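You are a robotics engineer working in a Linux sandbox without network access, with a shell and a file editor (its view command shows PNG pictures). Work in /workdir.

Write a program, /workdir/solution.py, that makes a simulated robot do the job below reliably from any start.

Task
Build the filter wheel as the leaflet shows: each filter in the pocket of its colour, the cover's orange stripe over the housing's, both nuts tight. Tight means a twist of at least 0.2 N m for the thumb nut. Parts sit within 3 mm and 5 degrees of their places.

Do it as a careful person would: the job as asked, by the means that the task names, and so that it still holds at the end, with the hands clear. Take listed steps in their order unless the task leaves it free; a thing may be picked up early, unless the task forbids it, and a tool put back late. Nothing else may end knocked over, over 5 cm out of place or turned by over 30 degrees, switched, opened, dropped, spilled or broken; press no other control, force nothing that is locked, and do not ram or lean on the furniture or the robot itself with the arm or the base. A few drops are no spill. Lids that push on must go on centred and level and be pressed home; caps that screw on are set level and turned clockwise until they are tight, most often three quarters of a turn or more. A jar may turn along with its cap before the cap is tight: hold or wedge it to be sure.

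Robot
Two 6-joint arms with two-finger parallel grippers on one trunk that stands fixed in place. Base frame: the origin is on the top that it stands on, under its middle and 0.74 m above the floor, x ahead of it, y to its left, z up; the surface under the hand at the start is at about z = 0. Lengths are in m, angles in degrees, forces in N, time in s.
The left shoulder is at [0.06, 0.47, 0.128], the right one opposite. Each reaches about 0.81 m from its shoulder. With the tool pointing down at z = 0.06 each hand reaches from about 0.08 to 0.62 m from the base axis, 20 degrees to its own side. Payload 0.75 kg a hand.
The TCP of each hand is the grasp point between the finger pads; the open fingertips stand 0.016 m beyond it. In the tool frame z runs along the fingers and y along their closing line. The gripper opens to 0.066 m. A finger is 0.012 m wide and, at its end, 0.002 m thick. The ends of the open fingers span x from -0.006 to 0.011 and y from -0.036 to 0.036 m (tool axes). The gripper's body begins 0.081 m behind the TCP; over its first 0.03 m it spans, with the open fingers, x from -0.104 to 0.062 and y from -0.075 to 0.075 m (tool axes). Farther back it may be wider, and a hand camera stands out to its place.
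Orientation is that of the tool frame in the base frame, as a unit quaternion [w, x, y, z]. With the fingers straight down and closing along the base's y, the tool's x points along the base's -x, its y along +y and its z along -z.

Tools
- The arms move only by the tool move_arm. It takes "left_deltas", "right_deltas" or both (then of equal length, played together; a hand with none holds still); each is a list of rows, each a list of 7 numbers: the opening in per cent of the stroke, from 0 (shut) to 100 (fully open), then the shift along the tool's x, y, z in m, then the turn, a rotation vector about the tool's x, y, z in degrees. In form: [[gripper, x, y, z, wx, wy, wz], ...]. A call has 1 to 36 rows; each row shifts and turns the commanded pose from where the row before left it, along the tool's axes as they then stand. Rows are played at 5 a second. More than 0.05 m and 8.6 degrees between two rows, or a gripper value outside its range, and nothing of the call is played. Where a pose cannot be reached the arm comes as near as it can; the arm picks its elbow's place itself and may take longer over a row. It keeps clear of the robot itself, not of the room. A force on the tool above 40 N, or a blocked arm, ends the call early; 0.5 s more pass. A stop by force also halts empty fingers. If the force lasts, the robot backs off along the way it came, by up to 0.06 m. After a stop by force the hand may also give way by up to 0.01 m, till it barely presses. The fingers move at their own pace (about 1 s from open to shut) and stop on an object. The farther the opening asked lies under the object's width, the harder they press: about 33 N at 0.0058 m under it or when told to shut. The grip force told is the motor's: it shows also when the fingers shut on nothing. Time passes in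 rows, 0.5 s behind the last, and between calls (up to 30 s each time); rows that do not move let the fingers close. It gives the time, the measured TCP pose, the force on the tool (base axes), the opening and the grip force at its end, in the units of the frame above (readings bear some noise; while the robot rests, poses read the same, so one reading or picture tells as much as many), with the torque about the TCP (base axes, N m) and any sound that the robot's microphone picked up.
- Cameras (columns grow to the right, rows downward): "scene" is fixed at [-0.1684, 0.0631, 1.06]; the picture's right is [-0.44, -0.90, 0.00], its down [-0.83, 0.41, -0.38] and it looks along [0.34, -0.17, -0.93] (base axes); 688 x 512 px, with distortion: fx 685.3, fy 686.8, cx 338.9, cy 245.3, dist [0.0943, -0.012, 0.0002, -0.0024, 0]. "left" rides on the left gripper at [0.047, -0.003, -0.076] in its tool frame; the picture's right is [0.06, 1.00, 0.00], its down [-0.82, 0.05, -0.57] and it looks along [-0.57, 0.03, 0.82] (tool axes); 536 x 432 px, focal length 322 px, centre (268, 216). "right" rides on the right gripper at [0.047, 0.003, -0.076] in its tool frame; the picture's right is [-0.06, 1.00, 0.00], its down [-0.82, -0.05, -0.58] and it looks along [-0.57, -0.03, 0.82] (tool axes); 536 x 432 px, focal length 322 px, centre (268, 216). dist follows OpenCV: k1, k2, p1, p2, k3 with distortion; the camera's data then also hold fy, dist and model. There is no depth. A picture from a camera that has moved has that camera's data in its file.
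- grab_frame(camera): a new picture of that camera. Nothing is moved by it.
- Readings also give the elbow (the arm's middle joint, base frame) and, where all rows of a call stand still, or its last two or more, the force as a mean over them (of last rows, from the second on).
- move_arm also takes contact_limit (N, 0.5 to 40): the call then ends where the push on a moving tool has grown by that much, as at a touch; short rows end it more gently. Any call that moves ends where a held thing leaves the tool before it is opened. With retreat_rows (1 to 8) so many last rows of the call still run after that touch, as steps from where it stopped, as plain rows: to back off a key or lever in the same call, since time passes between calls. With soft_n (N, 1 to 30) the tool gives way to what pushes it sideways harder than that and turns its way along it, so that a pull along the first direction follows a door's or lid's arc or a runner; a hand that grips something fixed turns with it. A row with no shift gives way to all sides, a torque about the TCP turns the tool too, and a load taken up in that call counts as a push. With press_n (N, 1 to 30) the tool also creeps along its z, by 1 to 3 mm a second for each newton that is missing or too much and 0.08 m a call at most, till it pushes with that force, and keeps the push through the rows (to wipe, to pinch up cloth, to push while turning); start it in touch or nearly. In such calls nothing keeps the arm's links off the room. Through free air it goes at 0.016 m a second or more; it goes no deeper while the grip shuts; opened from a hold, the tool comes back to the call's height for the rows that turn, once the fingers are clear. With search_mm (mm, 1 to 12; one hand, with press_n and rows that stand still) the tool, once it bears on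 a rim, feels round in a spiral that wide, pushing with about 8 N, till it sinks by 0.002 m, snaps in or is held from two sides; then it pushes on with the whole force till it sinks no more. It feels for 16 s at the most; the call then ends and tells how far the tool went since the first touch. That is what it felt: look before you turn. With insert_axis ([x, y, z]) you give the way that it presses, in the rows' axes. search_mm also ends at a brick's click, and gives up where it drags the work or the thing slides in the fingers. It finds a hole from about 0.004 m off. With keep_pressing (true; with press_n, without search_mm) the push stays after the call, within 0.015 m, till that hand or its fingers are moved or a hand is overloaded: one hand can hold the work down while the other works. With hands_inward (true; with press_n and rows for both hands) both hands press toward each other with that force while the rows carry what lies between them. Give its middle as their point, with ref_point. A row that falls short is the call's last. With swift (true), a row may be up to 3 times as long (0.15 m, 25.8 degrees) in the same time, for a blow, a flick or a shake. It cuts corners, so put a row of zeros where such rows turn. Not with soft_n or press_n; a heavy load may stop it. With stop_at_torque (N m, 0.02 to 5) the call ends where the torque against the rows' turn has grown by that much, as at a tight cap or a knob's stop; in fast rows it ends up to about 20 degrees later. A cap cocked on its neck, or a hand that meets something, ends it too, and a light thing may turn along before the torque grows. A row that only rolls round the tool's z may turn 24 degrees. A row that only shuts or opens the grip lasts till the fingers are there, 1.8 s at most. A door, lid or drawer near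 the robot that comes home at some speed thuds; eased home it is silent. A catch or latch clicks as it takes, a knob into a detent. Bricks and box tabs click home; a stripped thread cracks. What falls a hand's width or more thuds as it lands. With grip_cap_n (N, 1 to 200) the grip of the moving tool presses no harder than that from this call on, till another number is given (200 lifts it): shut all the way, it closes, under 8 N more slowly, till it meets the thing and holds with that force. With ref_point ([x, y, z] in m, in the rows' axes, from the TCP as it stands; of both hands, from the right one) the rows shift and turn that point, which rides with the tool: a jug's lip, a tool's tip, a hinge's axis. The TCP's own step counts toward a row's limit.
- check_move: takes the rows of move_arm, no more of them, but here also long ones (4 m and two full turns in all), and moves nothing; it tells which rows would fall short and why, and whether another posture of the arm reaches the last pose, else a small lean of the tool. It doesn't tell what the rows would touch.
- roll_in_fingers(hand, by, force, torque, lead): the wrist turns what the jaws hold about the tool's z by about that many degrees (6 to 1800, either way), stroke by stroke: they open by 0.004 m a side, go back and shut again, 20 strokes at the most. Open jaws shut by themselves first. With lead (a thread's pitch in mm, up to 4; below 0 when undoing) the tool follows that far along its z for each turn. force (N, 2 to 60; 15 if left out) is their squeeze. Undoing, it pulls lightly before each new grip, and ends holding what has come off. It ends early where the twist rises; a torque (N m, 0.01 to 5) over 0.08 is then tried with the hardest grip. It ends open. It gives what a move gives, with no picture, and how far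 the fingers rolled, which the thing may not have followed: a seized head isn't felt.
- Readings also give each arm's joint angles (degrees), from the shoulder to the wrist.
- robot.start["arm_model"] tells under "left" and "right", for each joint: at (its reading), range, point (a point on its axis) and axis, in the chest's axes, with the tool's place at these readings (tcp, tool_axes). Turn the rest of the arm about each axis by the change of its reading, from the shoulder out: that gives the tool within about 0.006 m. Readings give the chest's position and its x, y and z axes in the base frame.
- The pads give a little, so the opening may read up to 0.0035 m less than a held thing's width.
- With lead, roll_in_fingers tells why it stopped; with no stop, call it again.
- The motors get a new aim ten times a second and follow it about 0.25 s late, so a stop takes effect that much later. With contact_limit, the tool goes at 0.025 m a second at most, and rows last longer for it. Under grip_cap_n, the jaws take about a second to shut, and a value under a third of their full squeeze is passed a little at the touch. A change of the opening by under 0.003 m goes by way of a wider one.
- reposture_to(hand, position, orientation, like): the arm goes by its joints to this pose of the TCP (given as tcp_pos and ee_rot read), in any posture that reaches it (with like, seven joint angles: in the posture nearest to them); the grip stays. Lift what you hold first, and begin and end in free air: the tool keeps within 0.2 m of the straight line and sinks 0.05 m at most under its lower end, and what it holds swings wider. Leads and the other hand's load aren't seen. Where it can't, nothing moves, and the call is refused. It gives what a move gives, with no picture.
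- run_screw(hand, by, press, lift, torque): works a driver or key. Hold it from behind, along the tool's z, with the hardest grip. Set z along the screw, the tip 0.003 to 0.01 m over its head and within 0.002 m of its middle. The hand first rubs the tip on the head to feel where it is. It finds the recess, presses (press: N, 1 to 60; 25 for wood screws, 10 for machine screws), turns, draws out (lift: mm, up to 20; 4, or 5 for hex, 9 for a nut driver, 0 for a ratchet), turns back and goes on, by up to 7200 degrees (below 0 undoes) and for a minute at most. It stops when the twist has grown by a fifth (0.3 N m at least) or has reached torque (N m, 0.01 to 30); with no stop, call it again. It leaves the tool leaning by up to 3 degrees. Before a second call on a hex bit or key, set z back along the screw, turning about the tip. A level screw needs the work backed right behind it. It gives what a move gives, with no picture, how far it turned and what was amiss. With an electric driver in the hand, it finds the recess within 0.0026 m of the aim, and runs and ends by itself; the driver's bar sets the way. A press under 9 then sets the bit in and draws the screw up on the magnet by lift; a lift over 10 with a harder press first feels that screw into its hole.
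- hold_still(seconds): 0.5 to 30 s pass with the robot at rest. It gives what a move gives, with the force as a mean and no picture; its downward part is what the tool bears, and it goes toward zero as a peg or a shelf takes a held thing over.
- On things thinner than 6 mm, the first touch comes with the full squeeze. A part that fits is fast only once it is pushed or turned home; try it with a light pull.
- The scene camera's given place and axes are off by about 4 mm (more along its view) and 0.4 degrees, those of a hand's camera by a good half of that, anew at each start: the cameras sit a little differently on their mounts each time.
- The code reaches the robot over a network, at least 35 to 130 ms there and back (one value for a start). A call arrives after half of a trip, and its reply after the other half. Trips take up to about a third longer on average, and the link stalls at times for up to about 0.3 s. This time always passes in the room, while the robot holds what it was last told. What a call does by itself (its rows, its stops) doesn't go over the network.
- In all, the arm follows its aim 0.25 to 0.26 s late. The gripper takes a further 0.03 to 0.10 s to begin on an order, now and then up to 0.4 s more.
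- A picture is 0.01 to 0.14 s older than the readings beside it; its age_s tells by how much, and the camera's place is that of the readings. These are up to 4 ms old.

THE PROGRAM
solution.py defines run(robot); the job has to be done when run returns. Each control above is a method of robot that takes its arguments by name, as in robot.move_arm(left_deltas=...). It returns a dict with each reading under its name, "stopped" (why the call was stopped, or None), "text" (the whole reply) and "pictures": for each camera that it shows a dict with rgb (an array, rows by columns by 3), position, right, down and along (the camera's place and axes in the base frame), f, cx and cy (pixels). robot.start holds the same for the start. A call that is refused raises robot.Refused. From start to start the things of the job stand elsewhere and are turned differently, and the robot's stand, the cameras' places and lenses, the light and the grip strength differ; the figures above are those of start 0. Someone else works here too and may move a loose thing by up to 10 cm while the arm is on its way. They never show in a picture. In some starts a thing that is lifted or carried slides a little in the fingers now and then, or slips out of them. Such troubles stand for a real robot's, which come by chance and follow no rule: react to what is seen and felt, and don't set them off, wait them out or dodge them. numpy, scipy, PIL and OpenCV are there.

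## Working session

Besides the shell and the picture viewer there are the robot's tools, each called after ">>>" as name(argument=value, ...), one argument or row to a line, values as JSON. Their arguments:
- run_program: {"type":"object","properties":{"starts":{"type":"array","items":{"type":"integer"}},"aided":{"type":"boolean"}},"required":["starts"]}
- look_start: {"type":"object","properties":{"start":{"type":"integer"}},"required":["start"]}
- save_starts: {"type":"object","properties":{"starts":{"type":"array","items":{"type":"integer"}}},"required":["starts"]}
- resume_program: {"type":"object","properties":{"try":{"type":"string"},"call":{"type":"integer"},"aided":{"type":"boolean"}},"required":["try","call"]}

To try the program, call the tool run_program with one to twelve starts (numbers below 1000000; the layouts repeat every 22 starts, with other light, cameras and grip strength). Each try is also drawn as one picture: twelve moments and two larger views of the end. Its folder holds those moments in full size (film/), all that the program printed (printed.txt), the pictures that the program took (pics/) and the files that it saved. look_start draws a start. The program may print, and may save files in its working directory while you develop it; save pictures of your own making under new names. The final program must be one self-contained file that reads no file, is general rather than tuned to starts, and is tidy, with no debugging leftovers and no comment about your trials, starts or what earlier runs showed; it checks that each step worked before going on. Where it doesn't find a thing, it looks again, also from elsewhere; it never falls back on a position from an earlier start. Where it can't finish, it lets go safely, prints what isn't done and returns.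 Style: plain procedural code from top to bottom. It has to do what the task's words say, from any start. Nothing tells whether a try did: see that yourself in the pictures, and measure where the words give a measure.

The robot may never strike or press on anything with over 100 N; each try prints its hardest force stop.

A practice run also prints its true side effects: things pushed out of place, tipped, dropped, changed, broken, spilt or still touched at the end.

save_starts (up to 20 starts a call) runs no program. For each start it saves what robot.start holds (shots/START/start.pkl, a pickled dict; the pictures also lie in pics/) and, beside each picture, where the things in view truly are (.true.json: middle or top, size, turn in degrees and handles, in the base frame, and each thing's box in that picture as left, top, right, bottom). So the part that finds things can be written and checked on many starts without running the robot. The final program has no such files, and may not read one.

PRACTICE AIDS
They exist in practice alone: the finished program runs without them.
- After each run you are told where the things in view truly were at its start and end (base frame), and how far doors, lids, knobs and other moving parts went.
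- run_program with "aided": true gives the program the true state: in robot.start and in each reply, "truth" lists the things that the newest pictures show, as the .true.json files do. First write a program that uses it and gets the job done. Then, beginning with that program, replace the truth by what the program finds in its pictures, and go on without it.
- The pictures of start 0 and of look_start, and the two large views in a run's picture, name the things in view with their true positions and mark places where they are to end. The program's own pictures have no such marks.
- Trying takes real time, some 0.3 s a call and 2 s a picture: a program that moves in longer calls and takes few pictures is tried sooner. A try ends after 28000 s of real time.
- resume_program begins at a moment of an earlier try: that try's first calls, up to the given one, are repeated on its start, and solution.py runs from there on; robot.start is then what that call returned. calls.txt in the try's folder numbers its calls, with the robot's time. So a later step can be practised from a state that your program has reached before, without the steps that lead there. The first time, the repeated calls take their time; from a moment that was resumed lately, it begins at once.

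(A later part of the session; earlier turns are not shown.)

```bash
cd /workdir; ls; ls src dev; wc -l src/*.py dev/*.py; cat build.sh
```

```text
__pycache__
build.sh
dev
pics
runs
shots
solution.py
src
start0
view
dev:
__pycache__
ba.py
base.py
cal.py
cal2.py
col.py
fing.py
fing2.py
fing3.py
geo2.py
geo3.py
geo_h.py
geo_h2.py
geo_p.py
kin.py
mont.py
rect.py
replay.py
resume.txt
t1.py
tail.py
vis.py

src:
1_head.py
2_arm.py
3_edges.py
4_models.py
x_base.py
x_exp.py
  109 src/1_head.py
  201 src/2_arm.py
  179 src/3_edges.py
  163 src/4_models.py
   98 src/x_base.py
  122 src/x_exp.py
   42 dev/ba.py
   40 dev/base.py
   18 dev/cal.py
   23 dev/cal2.py
   17 dev/col.py
   14 dev/fing.py
   24 dev/fing2.py
   33 dev/fing3.py
   68 dev/geo2.py
   28 dev/geo3.py
   32 dev/geo_h.py
   19 dev/geo_h2.py
   63 dev/geo_p.py
   27 dev/kin.py
   15 dev/mont.py
   16 dev/rect.py
   62 dev/replay.py
   11 dev/t1.py
   59 dev/tail.py
  135 dev/vis.py
 1618 total
#!/bin/bash
# build.sh [last part] ; FINAL=1 leaves the harness out
cd /workdir/src
if [ -n "$1" ]; then cat [1-4]_*.py $1 > ../solution.py; else cat [0-9]_*.py > ../solution.py; fi
[ -z "$FINAL" ] && cat ../dev/tail.py >> ../solution.py
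python -m py_compile ../solution.py && wc -l ../solution.py
```

```bash
cd /workdir; cat src/1_head.py src/2_arm.py
```

```text
"""Builds the filter wheel: disc, five filters, cover and two thumb nuts.

Lengths are in mm. A pose is a 4 x 4 matrix in the base frame. The frame of a part lies in the
middle of its underside, with z up and x toward the red pocket, the port or the window.
"""
from types import SimpleNamespace

import cv2
import numpy as np

HANDS = ("left", "right")
SIDE = {"left": 1, "right": -1}
UP = np.array([0.0, 0.0, 1.0])
DEG = np.pi / 180

# Measures of the parts.
HOUSING_HALF, HOUSING_TOP, BORE, STUD_TOP, WASHER_TOP = 76.8, 32.0, 63.0, 54.0, 12.0
STUDS = ((60.0, -60.0), (-60.0, 60.0))
DISC_TOP, POCKET_CIRCLE, POCKET_DEPTH = 8.0, 42.0, 5.3
POCKETS = {"red": 0, "yellow": -72, "green": -144, "blue": 144, "purple": 72}
PLATE_TOP, PORT = 4.4, 42.0
# Where the fingers take a part: x and radius of the round grip, its top, height of the fingertips.
GRIPS = {"disc": (0.0, 15.0, 22.0, 11.0), "cover": (PORT, 18.0, 21.0, 7.5),
         "filter": (0.0, 13.6, 17.0, 8.0), "nut": (0.0, 12.6, 15.0, 5.5)}
OUTER_RADIUS = {"disc": 60.2, "cover": 106.0, "filter": 14.0, "nut": 13.0}

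# Colours: hue in degrees, and the change of red, green and blue from grey into the colour.
HUES = {"red": 3, "yellow": 45, "green": 132, "blue": 222, "purple": 271, "nut": 41, "stripe": 22}
TINTS = {name: 0.6 * np.array(tint) for name, tint in {
    "red": (1, -0.5, -0.5), "yellow": (0.55, 0.45, -1), "green": (-0.75, 1, -0.25),
    "blue": (-0.85, -0.15, 1), "purple": (0.25, -1, 0.75), "nut": (0.75, 0.25, -1),
    "stripe": (1, 0, -1)}.items()}
BRIGHTER = np.ones(3) / 3
ANY_STEP = np.zeros(3)

# The arms.
FINGERTIP, STROKE, WRIST_LENGTH, REACH = 16.3, 66.0, 200.0, 593.0
MAX_TWIST = 165 * DEG
CARRY_HEIGHT = 105.0
BACK_OFF = np.array([1.4, 3.0, 2.4, 1.5, -2.0, 2.0]) * DEG

job = SimpleNamespace()


# ---------------------------------------------------------------- poses

def pose(turn=np.eye(3), place=(0, 0, 0)):
    result = np.eye(4)
    result[:3, :3], result[:3, 3] = turn, place
    return result


def turn_by(vector):
    return cv2.Rodrigues(np.array(vector, float))[0]


def turn_vector(turn):
    sine = np.array([turn[2, 1] - turn[1, 2], turn[0, 2] - turn[2, 0], turn[1, 0] - turn[0, 1]]) / 2
    size = np.linalg.norm(sine)
    return sine * np.arctan2(size, (np.trace(turn) - 1) / 2) / size if size > 1e-12 else sine


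def inverse(frame):
    return pose(frame[:3, :3].T, -frame[:3, :3].T @ frame[:3, 3])


def apply(frame, points):
    return np.asarray(points, float) @ frame[:3, :3].T + frame[:3, 3]


def nudge(step):
    return pose(turn_by(step[3:]), step[:3])


def difference(first, second):
    """The shift and turn from the first pose to the second, in the axes of the first."""
    between = inverse(first) @ second
    return np.r_[between[:3, 3], turn_vector(between[:3, :3])]


def level(x, y, z=0.0, yaw=0.0):
    return pose(turn_by(UP * yaw), (x, y, z))


def pointing_down(place, yaw):
    return pose(turn_by(UP * yaw) @ np.diag([-1.0, 1.0, -1.0]), place)


def raised(frame, height):
    return pose(frame[:3, :3], frame[:3, 3] + UP * height)


def yaw_of(frame):
    return np.arctan2(-frame[0, 1], frame[1, 1])


def tilt_of(frame):
    return np.arccos(min(abs(frame[2, 2]), 1.0))


def wrap(angle):
    return (angle + np.pi) % (2 * np.pi) - np.pi


def apart(first, second):
    """The distance between two poses, seen from above."""
    return np.linalg.norm(first[:2, 3] - second[:2, 3])


# ---------------------------------------------------------------- arms

JOINTS = [0, 1, 3, 4, 5, 6]


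def describe_arm(start, hand):
    model, chest = start["arm_model"][hand], np.array(start["chest position"])
    axes = np.array(model["axis"])[JOINTS]
    points = (np.array(model["point"])[JOINTS] + chest) * 1000
    tool = pose(nearest_turn(np.array(model["tool_axes"]).T), (np.array(model["tcp"]) + chest) * 1000)
    return SimpleNamespace(
        at=np.array(model["at"])[JOINTS] * DEG, axes=axes / np.linalg.norm(axes, axis=1)[:, None],
        points=points, tool=tool, shoulder=points[1], mount=nominal_mount(hand),
        aim=None, opening=STROKE, held=None)


def nearest_turn(matrix):
    left, _, right = np.linalg.svd(matrix)
    return left @ right


def forward(hand, angles):
    """The tool's pose at these joint angles, and its Jacobian in base axes."""
    arm, frame, axes, points = job.arms[hand], np.eye(4), [], []
    for axis, point, angle in zip(arm.axes, arm.points, angles - arm.at):
        axes.append(frame[:3, :3] @ axis)
        points.append(apply(frame, point))
        turn = turn_by(axis * angle)
        frame = frame @ pose(turn, point - turn @ point)
    frame = frame @ arm.tool
    return frame, np.c_[np.cross(axes, frame[:3, 3] - np.array(points)), axes].T


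def solve_angles(hand, goal, angles):
    weight = np.array([1, 1, 1, 300, 300, 300])
    for _ in range(30):
        frame, jacobian = forward(hand, angles)
        miss = weight * np.r_[goal[:3, 3] - frame[:3, 3], turn_vector(goal[:3, :3] @ frame[:3, :3].T)]
        if np.abs(miss).max() < 0.005:
            break
        jacobian = jacobian * weight[:, None]
        step = np.linalg.solve(jacobian.T @ jacobian + 10 * np.eye(6), jacobian.T @ miss)
        angles = angles + step * min(1, 0.3 / np.abs(step).max())
    return angles


def read_pose(hand):
    w, *vector = job.reply[hand + "_ee_rot"]
    size = max(np.linalg.norm(vector), 1e-9)
    turn = turn_by(np.array(vector) * 2 * np.arctan2(size, w) / size)
    return pose(turn, np.array(job.reply[hand + "_tcp_pos"]) * 1000)


def read_angles(hand):
    rounded = np.array(job.reply[hand + "_joint angles"])[JOINTS] * DEG
    return (rounded + solve_angles(hand, read_pose(hand), rounded)) / 2


def read_opening(hand):
    return job.reply[hand + "_opening"] * 1000


def offsets(hand):
    """How far the true joint angles lie from their readings, as far as is known by now."""
    return job.errors[6 * HANDS.index(hand):][:6]


def tool_pose(hand):
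    return forward(hand, read_angles(hand) + offsets(hand))[0]


def bearing(hand, place):
    x, y = (place - job.arms[hand].shoulder)[:2]
    return np.arctan2(y, x)


def twist(hand, frame):
    """The turn of the tool against the arm, which the last joint limits."""
    return wrap(yaw_of(frame) - bearing(hand, frame[:3, 3]))


def within_reach(hand, frame):
    wrist = frame[:3, 3] - WRIST_LENGTH * frame[:3, 2]
    return np.linalg.norm(wrist - job.arms[hand].shoulder) < REACH and abs(twist(hand, frame)) < MAX_TWIST


def rows_along(start, frames, opening):
    rows = []
    for frame in frames:
        step = difference(start, frame)
        count = int(max(1, np.ceil(np.linalg.norm(step[:3]) / 48), np.ceil(np.linalg.norm(step[3:]) / DEG / 8.4)))
        for index in range(count):
            shift = turn_by(step[3:] * index / count).T @ step[:3] / count / 1000
            rows.append([100 * opening / STROKE, *shift.tolist(), *(step[3:] / count / DEG).tolist()])
        start = frame
    return rows


def play(hand, frames, **options):
    """Leads the aim through these poses, given as the motors read them. Tells whether it got there."""
    arm = job.arms[hand]
    rows = rows_along(arm.aim, frames, arm.opening)
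    for first in range(0, len(rows), 36):
        job.reply = job.robot.move_arm(**{hand + "_deltas": rows[first:first + 36]}, **options)
        if job.reply["stopped"] or "out of reach" in job.reply["text"]:
            arm.aim = read_pose(hand)
            return False
    arm.aim = frames[-1]
    return True


def angles_along(hand, frames):
    """The joint readings at which the tool truly takes these poses."""
    angles, path = read_angles(hand), []
    for frame in frames:
        angles = solve_angles(hand, frame, angles)
        path.append(angles - offsets(hand))
    return path


def as_read(hand, frames):
    return [forward(hand, angles)[0] for angles in angles_along(hand, frames)]


def set_opening(hand, opening):
    job.arms[hand].opening = opening
    play(hand, [job.arms[hand].aim] * 2)


def pulled_in(hand, place):
    """The place itself, or the nearest one at that height which the arm can reach."""
    shoulder = job.arms[hand].shoulder
    limit = np.sqrt((REACH + 6) ** 2 - (place[2] + WRIST_LENGTH - shoulder[2]) ** 2)
    out = (place - shoulder)[:2]
    return np.r_[shoulder[:2] + out * min(1, limit / np.linalg.norm(out)), place[2]]


def pushed_out(hand, place):
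    """The nearest place where the hand can turn clear of the camera post and of its own arm."""
    for centre, room in ((np.zeros(2), 175), (job.arms[hand].shoulder[:2], 230)):
        out = place[:2] - centre
        place = np.r_[centre + out * max(1, room / np.linalg.norm(out)), place[2]]
    return place


def route(hand, start, goal, height):
    """Poses that lead up to that height, across and down to the goal."""
    first, last = (pulled_in(hand, np.r_[frame[:2, 3], max(height, frame[2, 3])]) for frame in (start, goal))
    leaving, arriving = (pointing_down(pushed_out(hand, place), yaw_of(frame))
                         for place, frame in ((first, start), (last, goal)))
    twists = [twist(hand, start) + wrap(twist(hand, leaving) - twist(hand, start)),
              twist(hand, goal) + wrap(twist(hand, arriving) - twist(hand, goal))]
    count = int(max(np.linalg.norm(last - first) / 32, abs(twists[1] - twists[0]) / DEG / 5.5)) + 1
    frames = [pose(start[:3, :3], first)]
    for share in (1 - np.cos(np.linspace(0, np.pi, count + 1))) / 2:
        place = pushed_out(hand, leaving[:3, 3] + share * (arriving[:3, 3] - leaving[:3, 3]))
        turn = np.clip(twists[0] + share * (twists[1] - twists[0]), -MAX_TWIST, MAX_TWIST)
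        frames.append(pointing_down(place, bearing(hand, place) + turn))
    return frames + [pose(goal[:3, :3], last), goal]


def travel(hand, goal, height=CARRY_HEIGHT):
    """Takes the tool over the parts to the goal, sending the other arm away first."""
    other = HANDS[1 - HANDS.index(hand)]
    if SIDE[other] * read_pose(other)[1, 3] < 330 and SIDE[hand] * goal[1, 3] < 330:
        park(other)
    return play(hand, as_read(hand, route(hand, tool_pose(hand), goal, height)))


def park(hand):
    return play(hand, as_read(hand, route(hand, tool_pose(hand), parking_pose(hand), 160)))


def parking_pose(hand):
    return pointing_down((330, 450 * SIDE[hand], 190), 0)


def settle(hand, goal, tolerance=0.4):
    """Brings the tool exactly to a pose close by.

    Friction leaves each joint behind its aim, so the joints come in from the same side every time,
    the side on which a descent goes on, and what they then lack is added to the next aim.
    """
    angles = angles_along(hand, [goal])[0]
    approach = [forward(hand, angles - share * BACK_OFF)[0] for share in (1, 1, 0.6, 0.3, 0.1, 0)]
    for attempt in range(5):
        play(hand, approach)
        arm = job.arms[hand]
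        arm.aim = arm.aim @ nudge(difference(arm.aim, read_pose(hand)) * (0.6 if attempt else 1))
        miss = difference(goal, tool_pose(hand))
        if np.linalg.norm(miss[:2]) < tolerance and abs(miss[2]) < 2 and np.linalg.norm(miss[3:]) < tolerance * DEG:
            return True
    return False


def shift_up(hand, height, step=4.0, **options):
    """Moves the aim straight up, or down for a height below zero."""
    aim, count = job.arms[hand].aim, int(np.ceil(abs(height) / step))
    return play(hand, [raised(aim, height * (index + 1) / count) for index in range(count)], **options)
```

```bash
cd /workdir; cat src/3_edges.py src/4_models.py
```

```text
# ---------------------------------------------------------------- pictures and edge fitting
# An outline is an array with one row for each point on an edge: the point, the edge's direction,
# the direction across it, and the change of colour to be expected in that direction.

def make_view(picture, camera=None):
    if camera is None:
        axes = np.array([picture["right"], picture["down"], picture["along"]]).T
        camera = pose(nearest_turn(axes), np.array(picture["position"]) * 1000)
    return SimpleNamespace(
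        image=picture["rgb"].astype(np.float32), camera=camera,
        focal=np.array([picture["f"], picture.get("fy", picture["f"])]),
        centre=np.array([picture["cx"], picture["cy"]]) - 0.5,
        lens=np.array(picture.get("dist", np.zeros(5)), float),
        free=np.ones(picture["rgb"].shape[:2], np.uint8))


def project(view, points):
    points = apply(inverse(view.camera), points)
    flat = points[..., :2] / np.maximum(points[..., 2:], 5)
    if view.lens.any():
        k1, k2, p1, p2, k3 = view.lens
        x, y, square = flat[..., :1], flat[..., 1:], np.minimum((flat ** 2).sum(-1, keepdims=True), 1.0)
        flat = flat * (1 + square * (k1 + square * (k2 + square * k3))) + np.concatenate(
            [2 * p1 * x * y + p2 * (square + 2 * x * x), p1 * (square + 2 * y * y) + 2 * p2 * x * y], -1)
    return flat * view.focal + view.centre


def is_free(view, pixels):
    rows, columns = view.free.shape
    u, v = np.round(pixels).astype(int).T
    inside = (u >= 3) & (u < columns - 3) & (v >= 3) & (v < rows - 3)
    return inside & (view.free[np.clip(v, 0, rows - 1), np.clip(u, 0, columns - 1)] > 0)


def blank_out(view, pixels, margin=4):
    """Leaves the convex hull of these pixels out of all fits."""
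    hull = np.zeros_like(view.free)
    cv2.fillConvexPoly(hull, cv2.convexHull(np.int32(np.clip(pixels, -3000, 3000))), 1)
    view.free = view.free * (1 - cv2.dilate(hull, cv2.getStructuringElement(cv2.MORPH_ELLIPSE, (2 * margin + 1,) * 2)))


def edge_rows(points, along, across, step):
    return np.hstack([np.broadcast_to(part, points.shape) for part in (points, along, across, step)])


def line(start, end, across, step, count, inset=0.0):
    start, span = np.array(start, float), np.subtract(end, start)
    shares = inset + (1 - 2 * inset) * (np.arange(count) + 0.5) / count
    return edge_rows(start + shares[:, None] * span, span / np.linalg.norm(span), across, step)


def circle(x, y, z, radius, step, count):
    angles = (np.arange(count) + 0.5) * 2 * np.pi / count
    out = np.c_[np.cos(angles), np.sin(angles), np.zeros(count)]
    return edge_rows(out * radius + (x, y, z), np.cross(UP, out), out, step)


def flanks(x, y, low, high, radius, eye, step, count):
    """The two straight sides of an upright cylinder."""
    toward = eye[:2] - (x, y)
    spread = np.arccos(radius / max(np.linalg.norm(toward), radius))
    angles = np.arctan2(toward[1], toward[0]) + np.array([-spread, spread])
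    return np.vstack([line(out * radius + (x, y, low), out * radius + (x, y, high), out, step, count)
                      for out in np.c_[np.cos(angles), np.sin(angles), np.zeros(2)]])


def facing(outline, eye):
    return ((eye - outline[:, :3]) * outline[:, 6:9]).sum(1)


def near_side(outline, eye, margin=0.0):
    return outline[facing(outline, eye) > margin]


def far_side(outline, eye, margin=0.0):
    return outline[facing(outline, eye) <= -margin]


def sight_at(outline, eye, height):
    """Where the lines of sight to the edge points pass that height."""
    toward = eye - outline[:, :3]
    return outline[:, :2] + toward[:, :2] * ((height - outline[:, 2]) / toward[:, 2])[:, None]


def not_behind(outline, eye, x, y, low, high, radius):
    """The edge points that an upright cylinder leaves in sight."""
    hidden = np.zeros(len(outline), bool)
    for height in np.linspace(low, high, 5):
        hidden |= (height > outline[:, 2]) & (np.linalg.norm(sight_at(outline, eye, height) - (x, y), axis=1) < radius)
    return outline[~hidden]


def moved(outline, frame):
    turn = frame[:3, :3].T
    return np.c_[apply(frame, outline[:, :3]), outline[:, 3:6] @ turn, outline[:, 6:9] @ turn, outline[:, 9:]]


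def in_picture(view, frame, model):
    """The points of the model's outline that the view can show, their pixels and their normals."""
    outline = model(apply(inverse(frame), view.camera[:3, 3]))
    placed = moved(outline, frame)
    pixels = project(view, placed[:, :3])
    normals = (project(view, placed[:, :3] + 0.1 * placed[:, 3:6]) - pixels)[:, ::-1] * (1, -1)
    across = project(view, placed[:, :3] + 0.1 * placed[:, 6:9]) - pixels
    normals *= (np.sign((normals * across).sum(1)) / (np.linalg.norm(normals, axis=1) + 1e-12))[:, None]
    shown = is_free(view, pixels)
    return outline[shown], pixels[shown], normals[shown]


def find_edges(view, pixels, normals, steps, reach):
    """Looks along each normal for the expected change of colour. Gives its pixel and its strength."""
    distances = np.arange(-reach - 1.5, reach + 1.51, 0.5)
    profile = 0
    for aside in (-1, 0, 1):
        grid = np.float32((pixels + aside * normals[:, ::-1] * (-1, 1))[:, None] + distances[:, None] * normals[:, None])
        profile = profile + cv2.remap(view.image, grid[..., 0], grid[..., 1], cv2.INTER_LINEAR,
                                      borderMode=cv2.BORDER_REPLICATE) / 3
    slope = (profile[:, 4:] - profile[:, :-4] + profile[:, 3:-1] - profile[:, 1:-3]) / 3
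    score = np.where(steps.any(1)[:, None], (slope * steps[:, None]).sum(2), np.sqrt((slope ** 2).mean(2)))
    distances, middle = distances[3:-3], score[:, 1:-1]
    peaks = np.where((middle >= score[:, :-2]) & (middle > score[:, 2:]), np.maximum(middle, 0), 0)
    best, index = np.argmax(peaks * np.exp(-(distances / reach) ** 2), 1), np.arange(len(pixels))
    before, top, after = (score[index, best + shift] for shift in range(3))
    found = distances[best] + 0.25 * np.clip((before - after) / np.minimum(before - 2 * top + after, -1e-6), -1, 1)
    return pixels + found[:, None] * normals, peaks[index, best]


def fit(view, frame, model, leeway, expected=None, reaches=(8, 5, 3, 2, 2)):
    """Fits the model's pose to the edges in the picture.

    leeway is how far the pose may lie from the expected one: mm across, mm up, tilt and yaw in
    degrees. The result holds the pose, its covariance, and how many of the edge points agree.
    """
    expected = frame if expected is None else expected
    across, up, tilt, yaw = leeway
    prior = np.diag(np.array([across, across, up, tilt * DEG, tilt * DEG, yaw * DEG]) ** -2.0)
    result = SimpleNamespace(pose=frame, covariance=np.linalg.inv(prior), count=0, share=0.0)
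    for reach in reaches:
        outline, pixels, normals = in_picture(view, frame, model)
        if len(outline) < 10:
            return result
        targets, strength = find_edges(view, pixels, normals, outline[:, 9:], reach)
        strength = np.minimum(strength / 10, 1) * (strength > 2.5) * is_free(view, targets)
        for _ in range(4):
            misses = [((targets - project(view, apply(frame @ nudge(step), outline[:, :3]))) * normals).sum(1)
                      for step in np.vstack([np.zeros(6), np.eye(6) * 1e-4])]
            miss, jacobian = misses[0], (misses[0] - np.array(misses[1:])).T * 1e4
            weight = 4 * strength / (1 + (5 * miss / reach) ** 2)
            information = jacobian.T @ (jacobian * weight[:, None]) + prior
            pull = jacobian.T @ (weight * miss) - prior @ difference(expected, frame)
            frame = frame @ nudge(np.linalg.solve(information, pull))
    count = int(((np.abs(miss) < 0.9) & (strength > 0)).sum())
    return SimpleNamespace(pose=frame, covariance=np.linalg.inv(information), count=count, share=count / len(outline))


def shift_to_edges(view, frame, model, span, yaws=(0,)):
    """Slides the outline over the picture by up to span pixels. Gives the pose that suits it best."""
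    smooth, free = cv2.GaussianBlur(view.image, (0, 0), 1.5), view.free[..., None]
    slopes = np.concatenate([cv2.Sobel(smooth, -1, 1, 0) * free, cv2.Sobel(smooth, -1, 0, 1) * free], 2) / 8
    slopes = np.pad(slopes, ((span, span), (span, span), (0, 0)))
    best_score, best = 0, frame
    for yaw in yaws:
        turned = frame @ level(0, 0, 0, yaw * DEG)
        outline, pixels, normals = in_picture(view, turned, model)
        score = np.zeros((span + 1, span + 1), np.float32)
        thin = slice(None, None, max(1, len(outline) // 150))
        for (u, v), normal, step in zip(np.round(pixels[thin]).astype(int), normals[thin], outline[thin, 9:]):
            if step.any():
                patch = slopes[v:v + 2 * span + 1:2, u:u + 2 * span + 1:2]
                score += np.clip(patch @ np.float32(np.outer(normal, step).ravel()), -2, 6) * thin.step
        if score.max() > best_score:
            shift = 2 * np.array(np.unravel_index(score.argmax(), score.shape))[::-1] - span
            before, after = (view.camera[:3, :3] @ np.r_[(pixel - view.centre) / view.focal, 1]
                             for pixel in (pixels.mean(0), pixels.mean(0) + shift))
            swing = turn_by(np.cross(before, after) / np.linalg.norm(before) / np.linalg.norm(after))
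            best_score, best = score.max(), pose(swing, view.camera[:3, 3] - swing @ view.camera[:3, 3]) @ turned
    return best


# ---------------------------------------------------------------- outlines of the parts, as seen from eye

def square_outline(half, z):
    end = half - 8.3
    return np.vstack([line((side * half, -end, z), (side * half, end, z), (side, 0, 0), BRIGHTER, 30) for side in (-1, 1)]
                     + [line((-end, side * half, z), (end, side * half, z), (0, side, 0), BRIGHTER, 30) for side in (-1, 1)])


def stripe_outline(z):
    step, outer, inner, end = -TINTS["stripe"], -75.8, -68.0, 45.4
    return np.vstack([line((outer, -end, z), (outer, end, z), (-1, 0, 0), step, 24),
                      line((inner, -end, z), (inner, end, z), (1, 0, 0), step, 24)]
                     + [line((outer, side * end, z), (inner, side * end, z), (0, side, 0), step, 4, 0.15) for side in (-1, 1)])


def pocket_place(colour):
    return POCKET_CIRCLE * np.cos(POCKETS[colour] * DEG), POCKET_CIRCLE * np.sin(POCKETS[colour] * DEG)


def shell_outline(eye):
    """What shows of the housing whatever is in it."""
    foot = near_side(square_outline(HOUSING_HALF, 0), eye)
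    studs = [flanks(x, y, HOUSING_TOP + 7, STUD_TOP - 4, 3.04, eye, -BRIGHTER, 8) for x, y in STUDS]
    return np.vstack([far_side(square_outline(HOUSING_HALF, HOUSING_TOP), eye), foot[np.abs(foot[:, 0]) > 16],
                      far_side(circle(0, 0, HOUSING_TOP, BORE, BRIGHTER, 90), eye, 20),
                      stripe_outline(HOUSING_TOP), *studs])


def seen_in_bore(outline, eye):
    return outline[np.linalg.norm(sight_at(outline, eye, HOUSING_TOP), axis=1) < BORE - 1]


def housing_outline(eye):
    inside = np.vstack([far_side(circle(0, 0, 10, 62.7, -BRIGHTER, 90), eye, 20),
                        far_side(circle(0, 0, WASHER_TOP, 15.5, -BRIGHTER, 40), eye),
                        near_side(circle(0, 0, 10, 15.5, -BRIGHTER, 40), eye)])
    return np.vstack([shell_outline(eye), seen_in_bore(inside, eye)])


def disc_outline(eye):
    rings = [circle(*pocket_place(colour), DISC_TOP, radius, sign * TINTS[colour], 28)
             for colour in POCKETS for radius, sign in ((18.0, -1), (15.37, 1))]
    face = not_behind(np.vstack(rings + [circle(0, 0, DISC_TOP, 60.2, ANY_STEP, 60)]), eye, 0, 0, DISC_TOP, 22, 16)
    return np.vstack([face, circle(0, 0, 21.8, 15, ANY_STEP, 30), circle(0, 0, 21.8, 4.25, BRIGHTER, 12),
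                      circle(-9.5, 0, 21.8, 2.44, BRIGHTER, 10)])


def knob_outline(eye, radius, low, top, tint):
    rim = circle(0, 0, top, radius, -tint, 60)
    near = near_side(rim, eye)
    near[:, 9:] = ANY_STEP
    return np.vstack([far_side(rim, eye), near, near_side(circle(0, 0, low, radius, -tint, 60), eye),
                      flanks(0, 0, low + 1, top - 1, radius, eye, -tint, 6)])


def filter_outline(eye, colour):
    return np.vstack([knob_outline(eye, 13.6, 5.4, 17, TINTS[colour]), circle(0, 0, 17, 11.57, BRIGHTER, 50)])


def nut_outline(eye):
    return np.vstack([knob_outline(eye, 12.56, 5.9, 15, TINTS["nut"]), circle(0, 0, 15, 3.34, BRIGHTER, 16)])


def cover_outline(eye):
    plate = np.vstack([stripe_outline(PLATE_TOP), circle(0, 0, PLATE_TOP, 18, ANY_STEP, 30)]
                      + [circle(x, y, PLATE_TOP, 6.5, ANY_STEP, 14) for x, y in STUDS])
    return np.vstack([not_behind(plate, eye, PORT, 0, PLATE_TOP, 21, 18.5),
                      far_side(circle(PORT, 0, 21, 18, BRIGHTER, 50), eye),
                      near_side(circle(PORT, 0, PLATE_TOP, 18, BRIGHTER, 50), eye),
                      flanks(PORT, 0, PLATE_TOP, 21, 18, eye, BRIGHTER, 6),
                      far_side(circle(PORT, 0, 21, 12.9, BRIGHTER, 40), eye)])


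def kind_of(name):
    return "filter" if name in POCKETS else name


def model_of(name):
    if name in POCKETS:
        return lambda eye: filter_outline(eye, name)
    return {"housing": housing_outline, "disc": disc_outline, "cover": cover_outline, "nut": nut_outline}[name]


def finger_corners(opening, side):
    """Both ends of a fingertip, and a point up each of the finger's two edges, in the tool frame."""
    half = opening / 2
    return np.array([[8.75, half + 0.4, 16.6], [-1.2, half, 15.6], [15.9, half + 15.8, -19.1],
                     [-21, half + 5.4, -39.1]]) * (1, side, 1)


def fingers_outline(opening):
    edges = []
    for side in (-1, 1):
        front, back, up_front, up_back = finger_corners(opening, side)
        edges += [line(front, back, (0, -side, 0), BRIGHTER, 10, 0.15), line(front, up_front, (1, 0, 0), BRIGHTER, 16, 0.04),
                  line(back, up_back, (0, -side, 0), BRIGHTER, 24, 0.04)]
    return np.vstack(edges)


# ---------------------------------------------------------------- looking with the hand cameras

def nominal_mount(hand):
    side = SIDE[hand]
    axes = np.array([[0.0583 * side, 0.9983, 0], [-0.8177, 0.0478 * side, -0.5736], [-0.5726, 0.0335 * side, 0.8192]])
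    return pose(nearest_turn(axes.T), (47, -3 * side, -76))


def take_picture(camera):
    return job.robot.grab_frame(camera=camera)["pictures"][camera]


def find_mount(hand):
    """Measures where the camera sits on the open hand, from the fingertips in its picture."""
    view = make_view(take_picture(hand), np.eye(4))
    found = fit(view, inverse(nominal_mount(hand)), lambda eye: fingers_outline(read_opening(hand)),
                (2, 3, 0.23, 0.23), reaches=(16, 10, 5, 3, 2))
    if found.share > 0.6:
        job.arms[hand].mount = inverse(found.pose)
    return found.share > 0.6


def look(hand):
    """A new picture of the hand's camera, with the fingers blanked out."""
    tool = tool_pose(hand)
    view = make_view(take_picture(hand), tool @ job.arms[hand].mount)
    for side in (-1, 1):
        front, back, up_front, up_back = project(view, apply(tool, finger_corners(read_opening(hand), side)))
        knuckle = front + (up_front - front) * min(1, 55 / max(up_front[1] - front[1], 1))
        blank_out(view, [front, back, knuckle, back + 20 * (up_back - back)])
        blank_out(view, [knuckle, back + 20 * (up_back - back), (268 + 900 * side, knuckle[1] - 35), (268 + 900 * side, 900)])
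    return view


def learn_offsets(hand, found, is_housing):
    """Refines the joint offsets and the housing's place from a part that was seen lying on the table.

    This is a Kalman update. Any part tells height and tilt; the housing, being fixed, tells all six
    coordinates. Gives the part's pose under the new offsets.
    """
    tool, jacobian = forward(hand, read_angles(hand) + offsets(hand))
    seen, first = found.pose, 6 * HANDS.index(hand)
    known = housing_pose() if is_housing else level(*seen[:2, 3], 0, yaw_of(seen))
    miss = np.r_[known[:3, 3] - seen[:3, 3], turn_vector(known[:3, :3] @ seen[:3, :3].T)]
    slopes = np.zeros((6, 15))
    slopes[:, first:first + 6] = jacobian
    slopes[:3, first:first + 6] += np.cross(jacobian[3:].T, seen[:3, 3] - tool[:3, 3]).T
    slopes[[0, 1, 5], [12, 13, 14]] = -1
    turn = np.kron(np.eye(2), seen[:3, :3])
    noise = 9 * turn @ found.covariance @ turn.T + np.diag([0.6] * 3 + [0.2 * DEG] * 3) ** 2
    used = np.arange(6) if is_housing else np.array([2, 3, 4])
    slopes, noise = slopes[used], noise[np.ix_(used, used)]
    job.doubt += np.diag([0.03 * DEG] * 12 + [0, 0, 0]) ** 2
    gain = job.doubt @ slopes.T @ np.linalg.inv(slopes @ job.doubt @ slopes.T + noise)
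    job.errors += gain @ miss[used]
    job.doubt -= gain @ slopes @ job.doubt
    return tool_pose(hand) @ inverse(tool) @ seen


def housing_pose():
    x, y, yaw = job.errors[12:]
    return level(x, y, 0, yaw)
```

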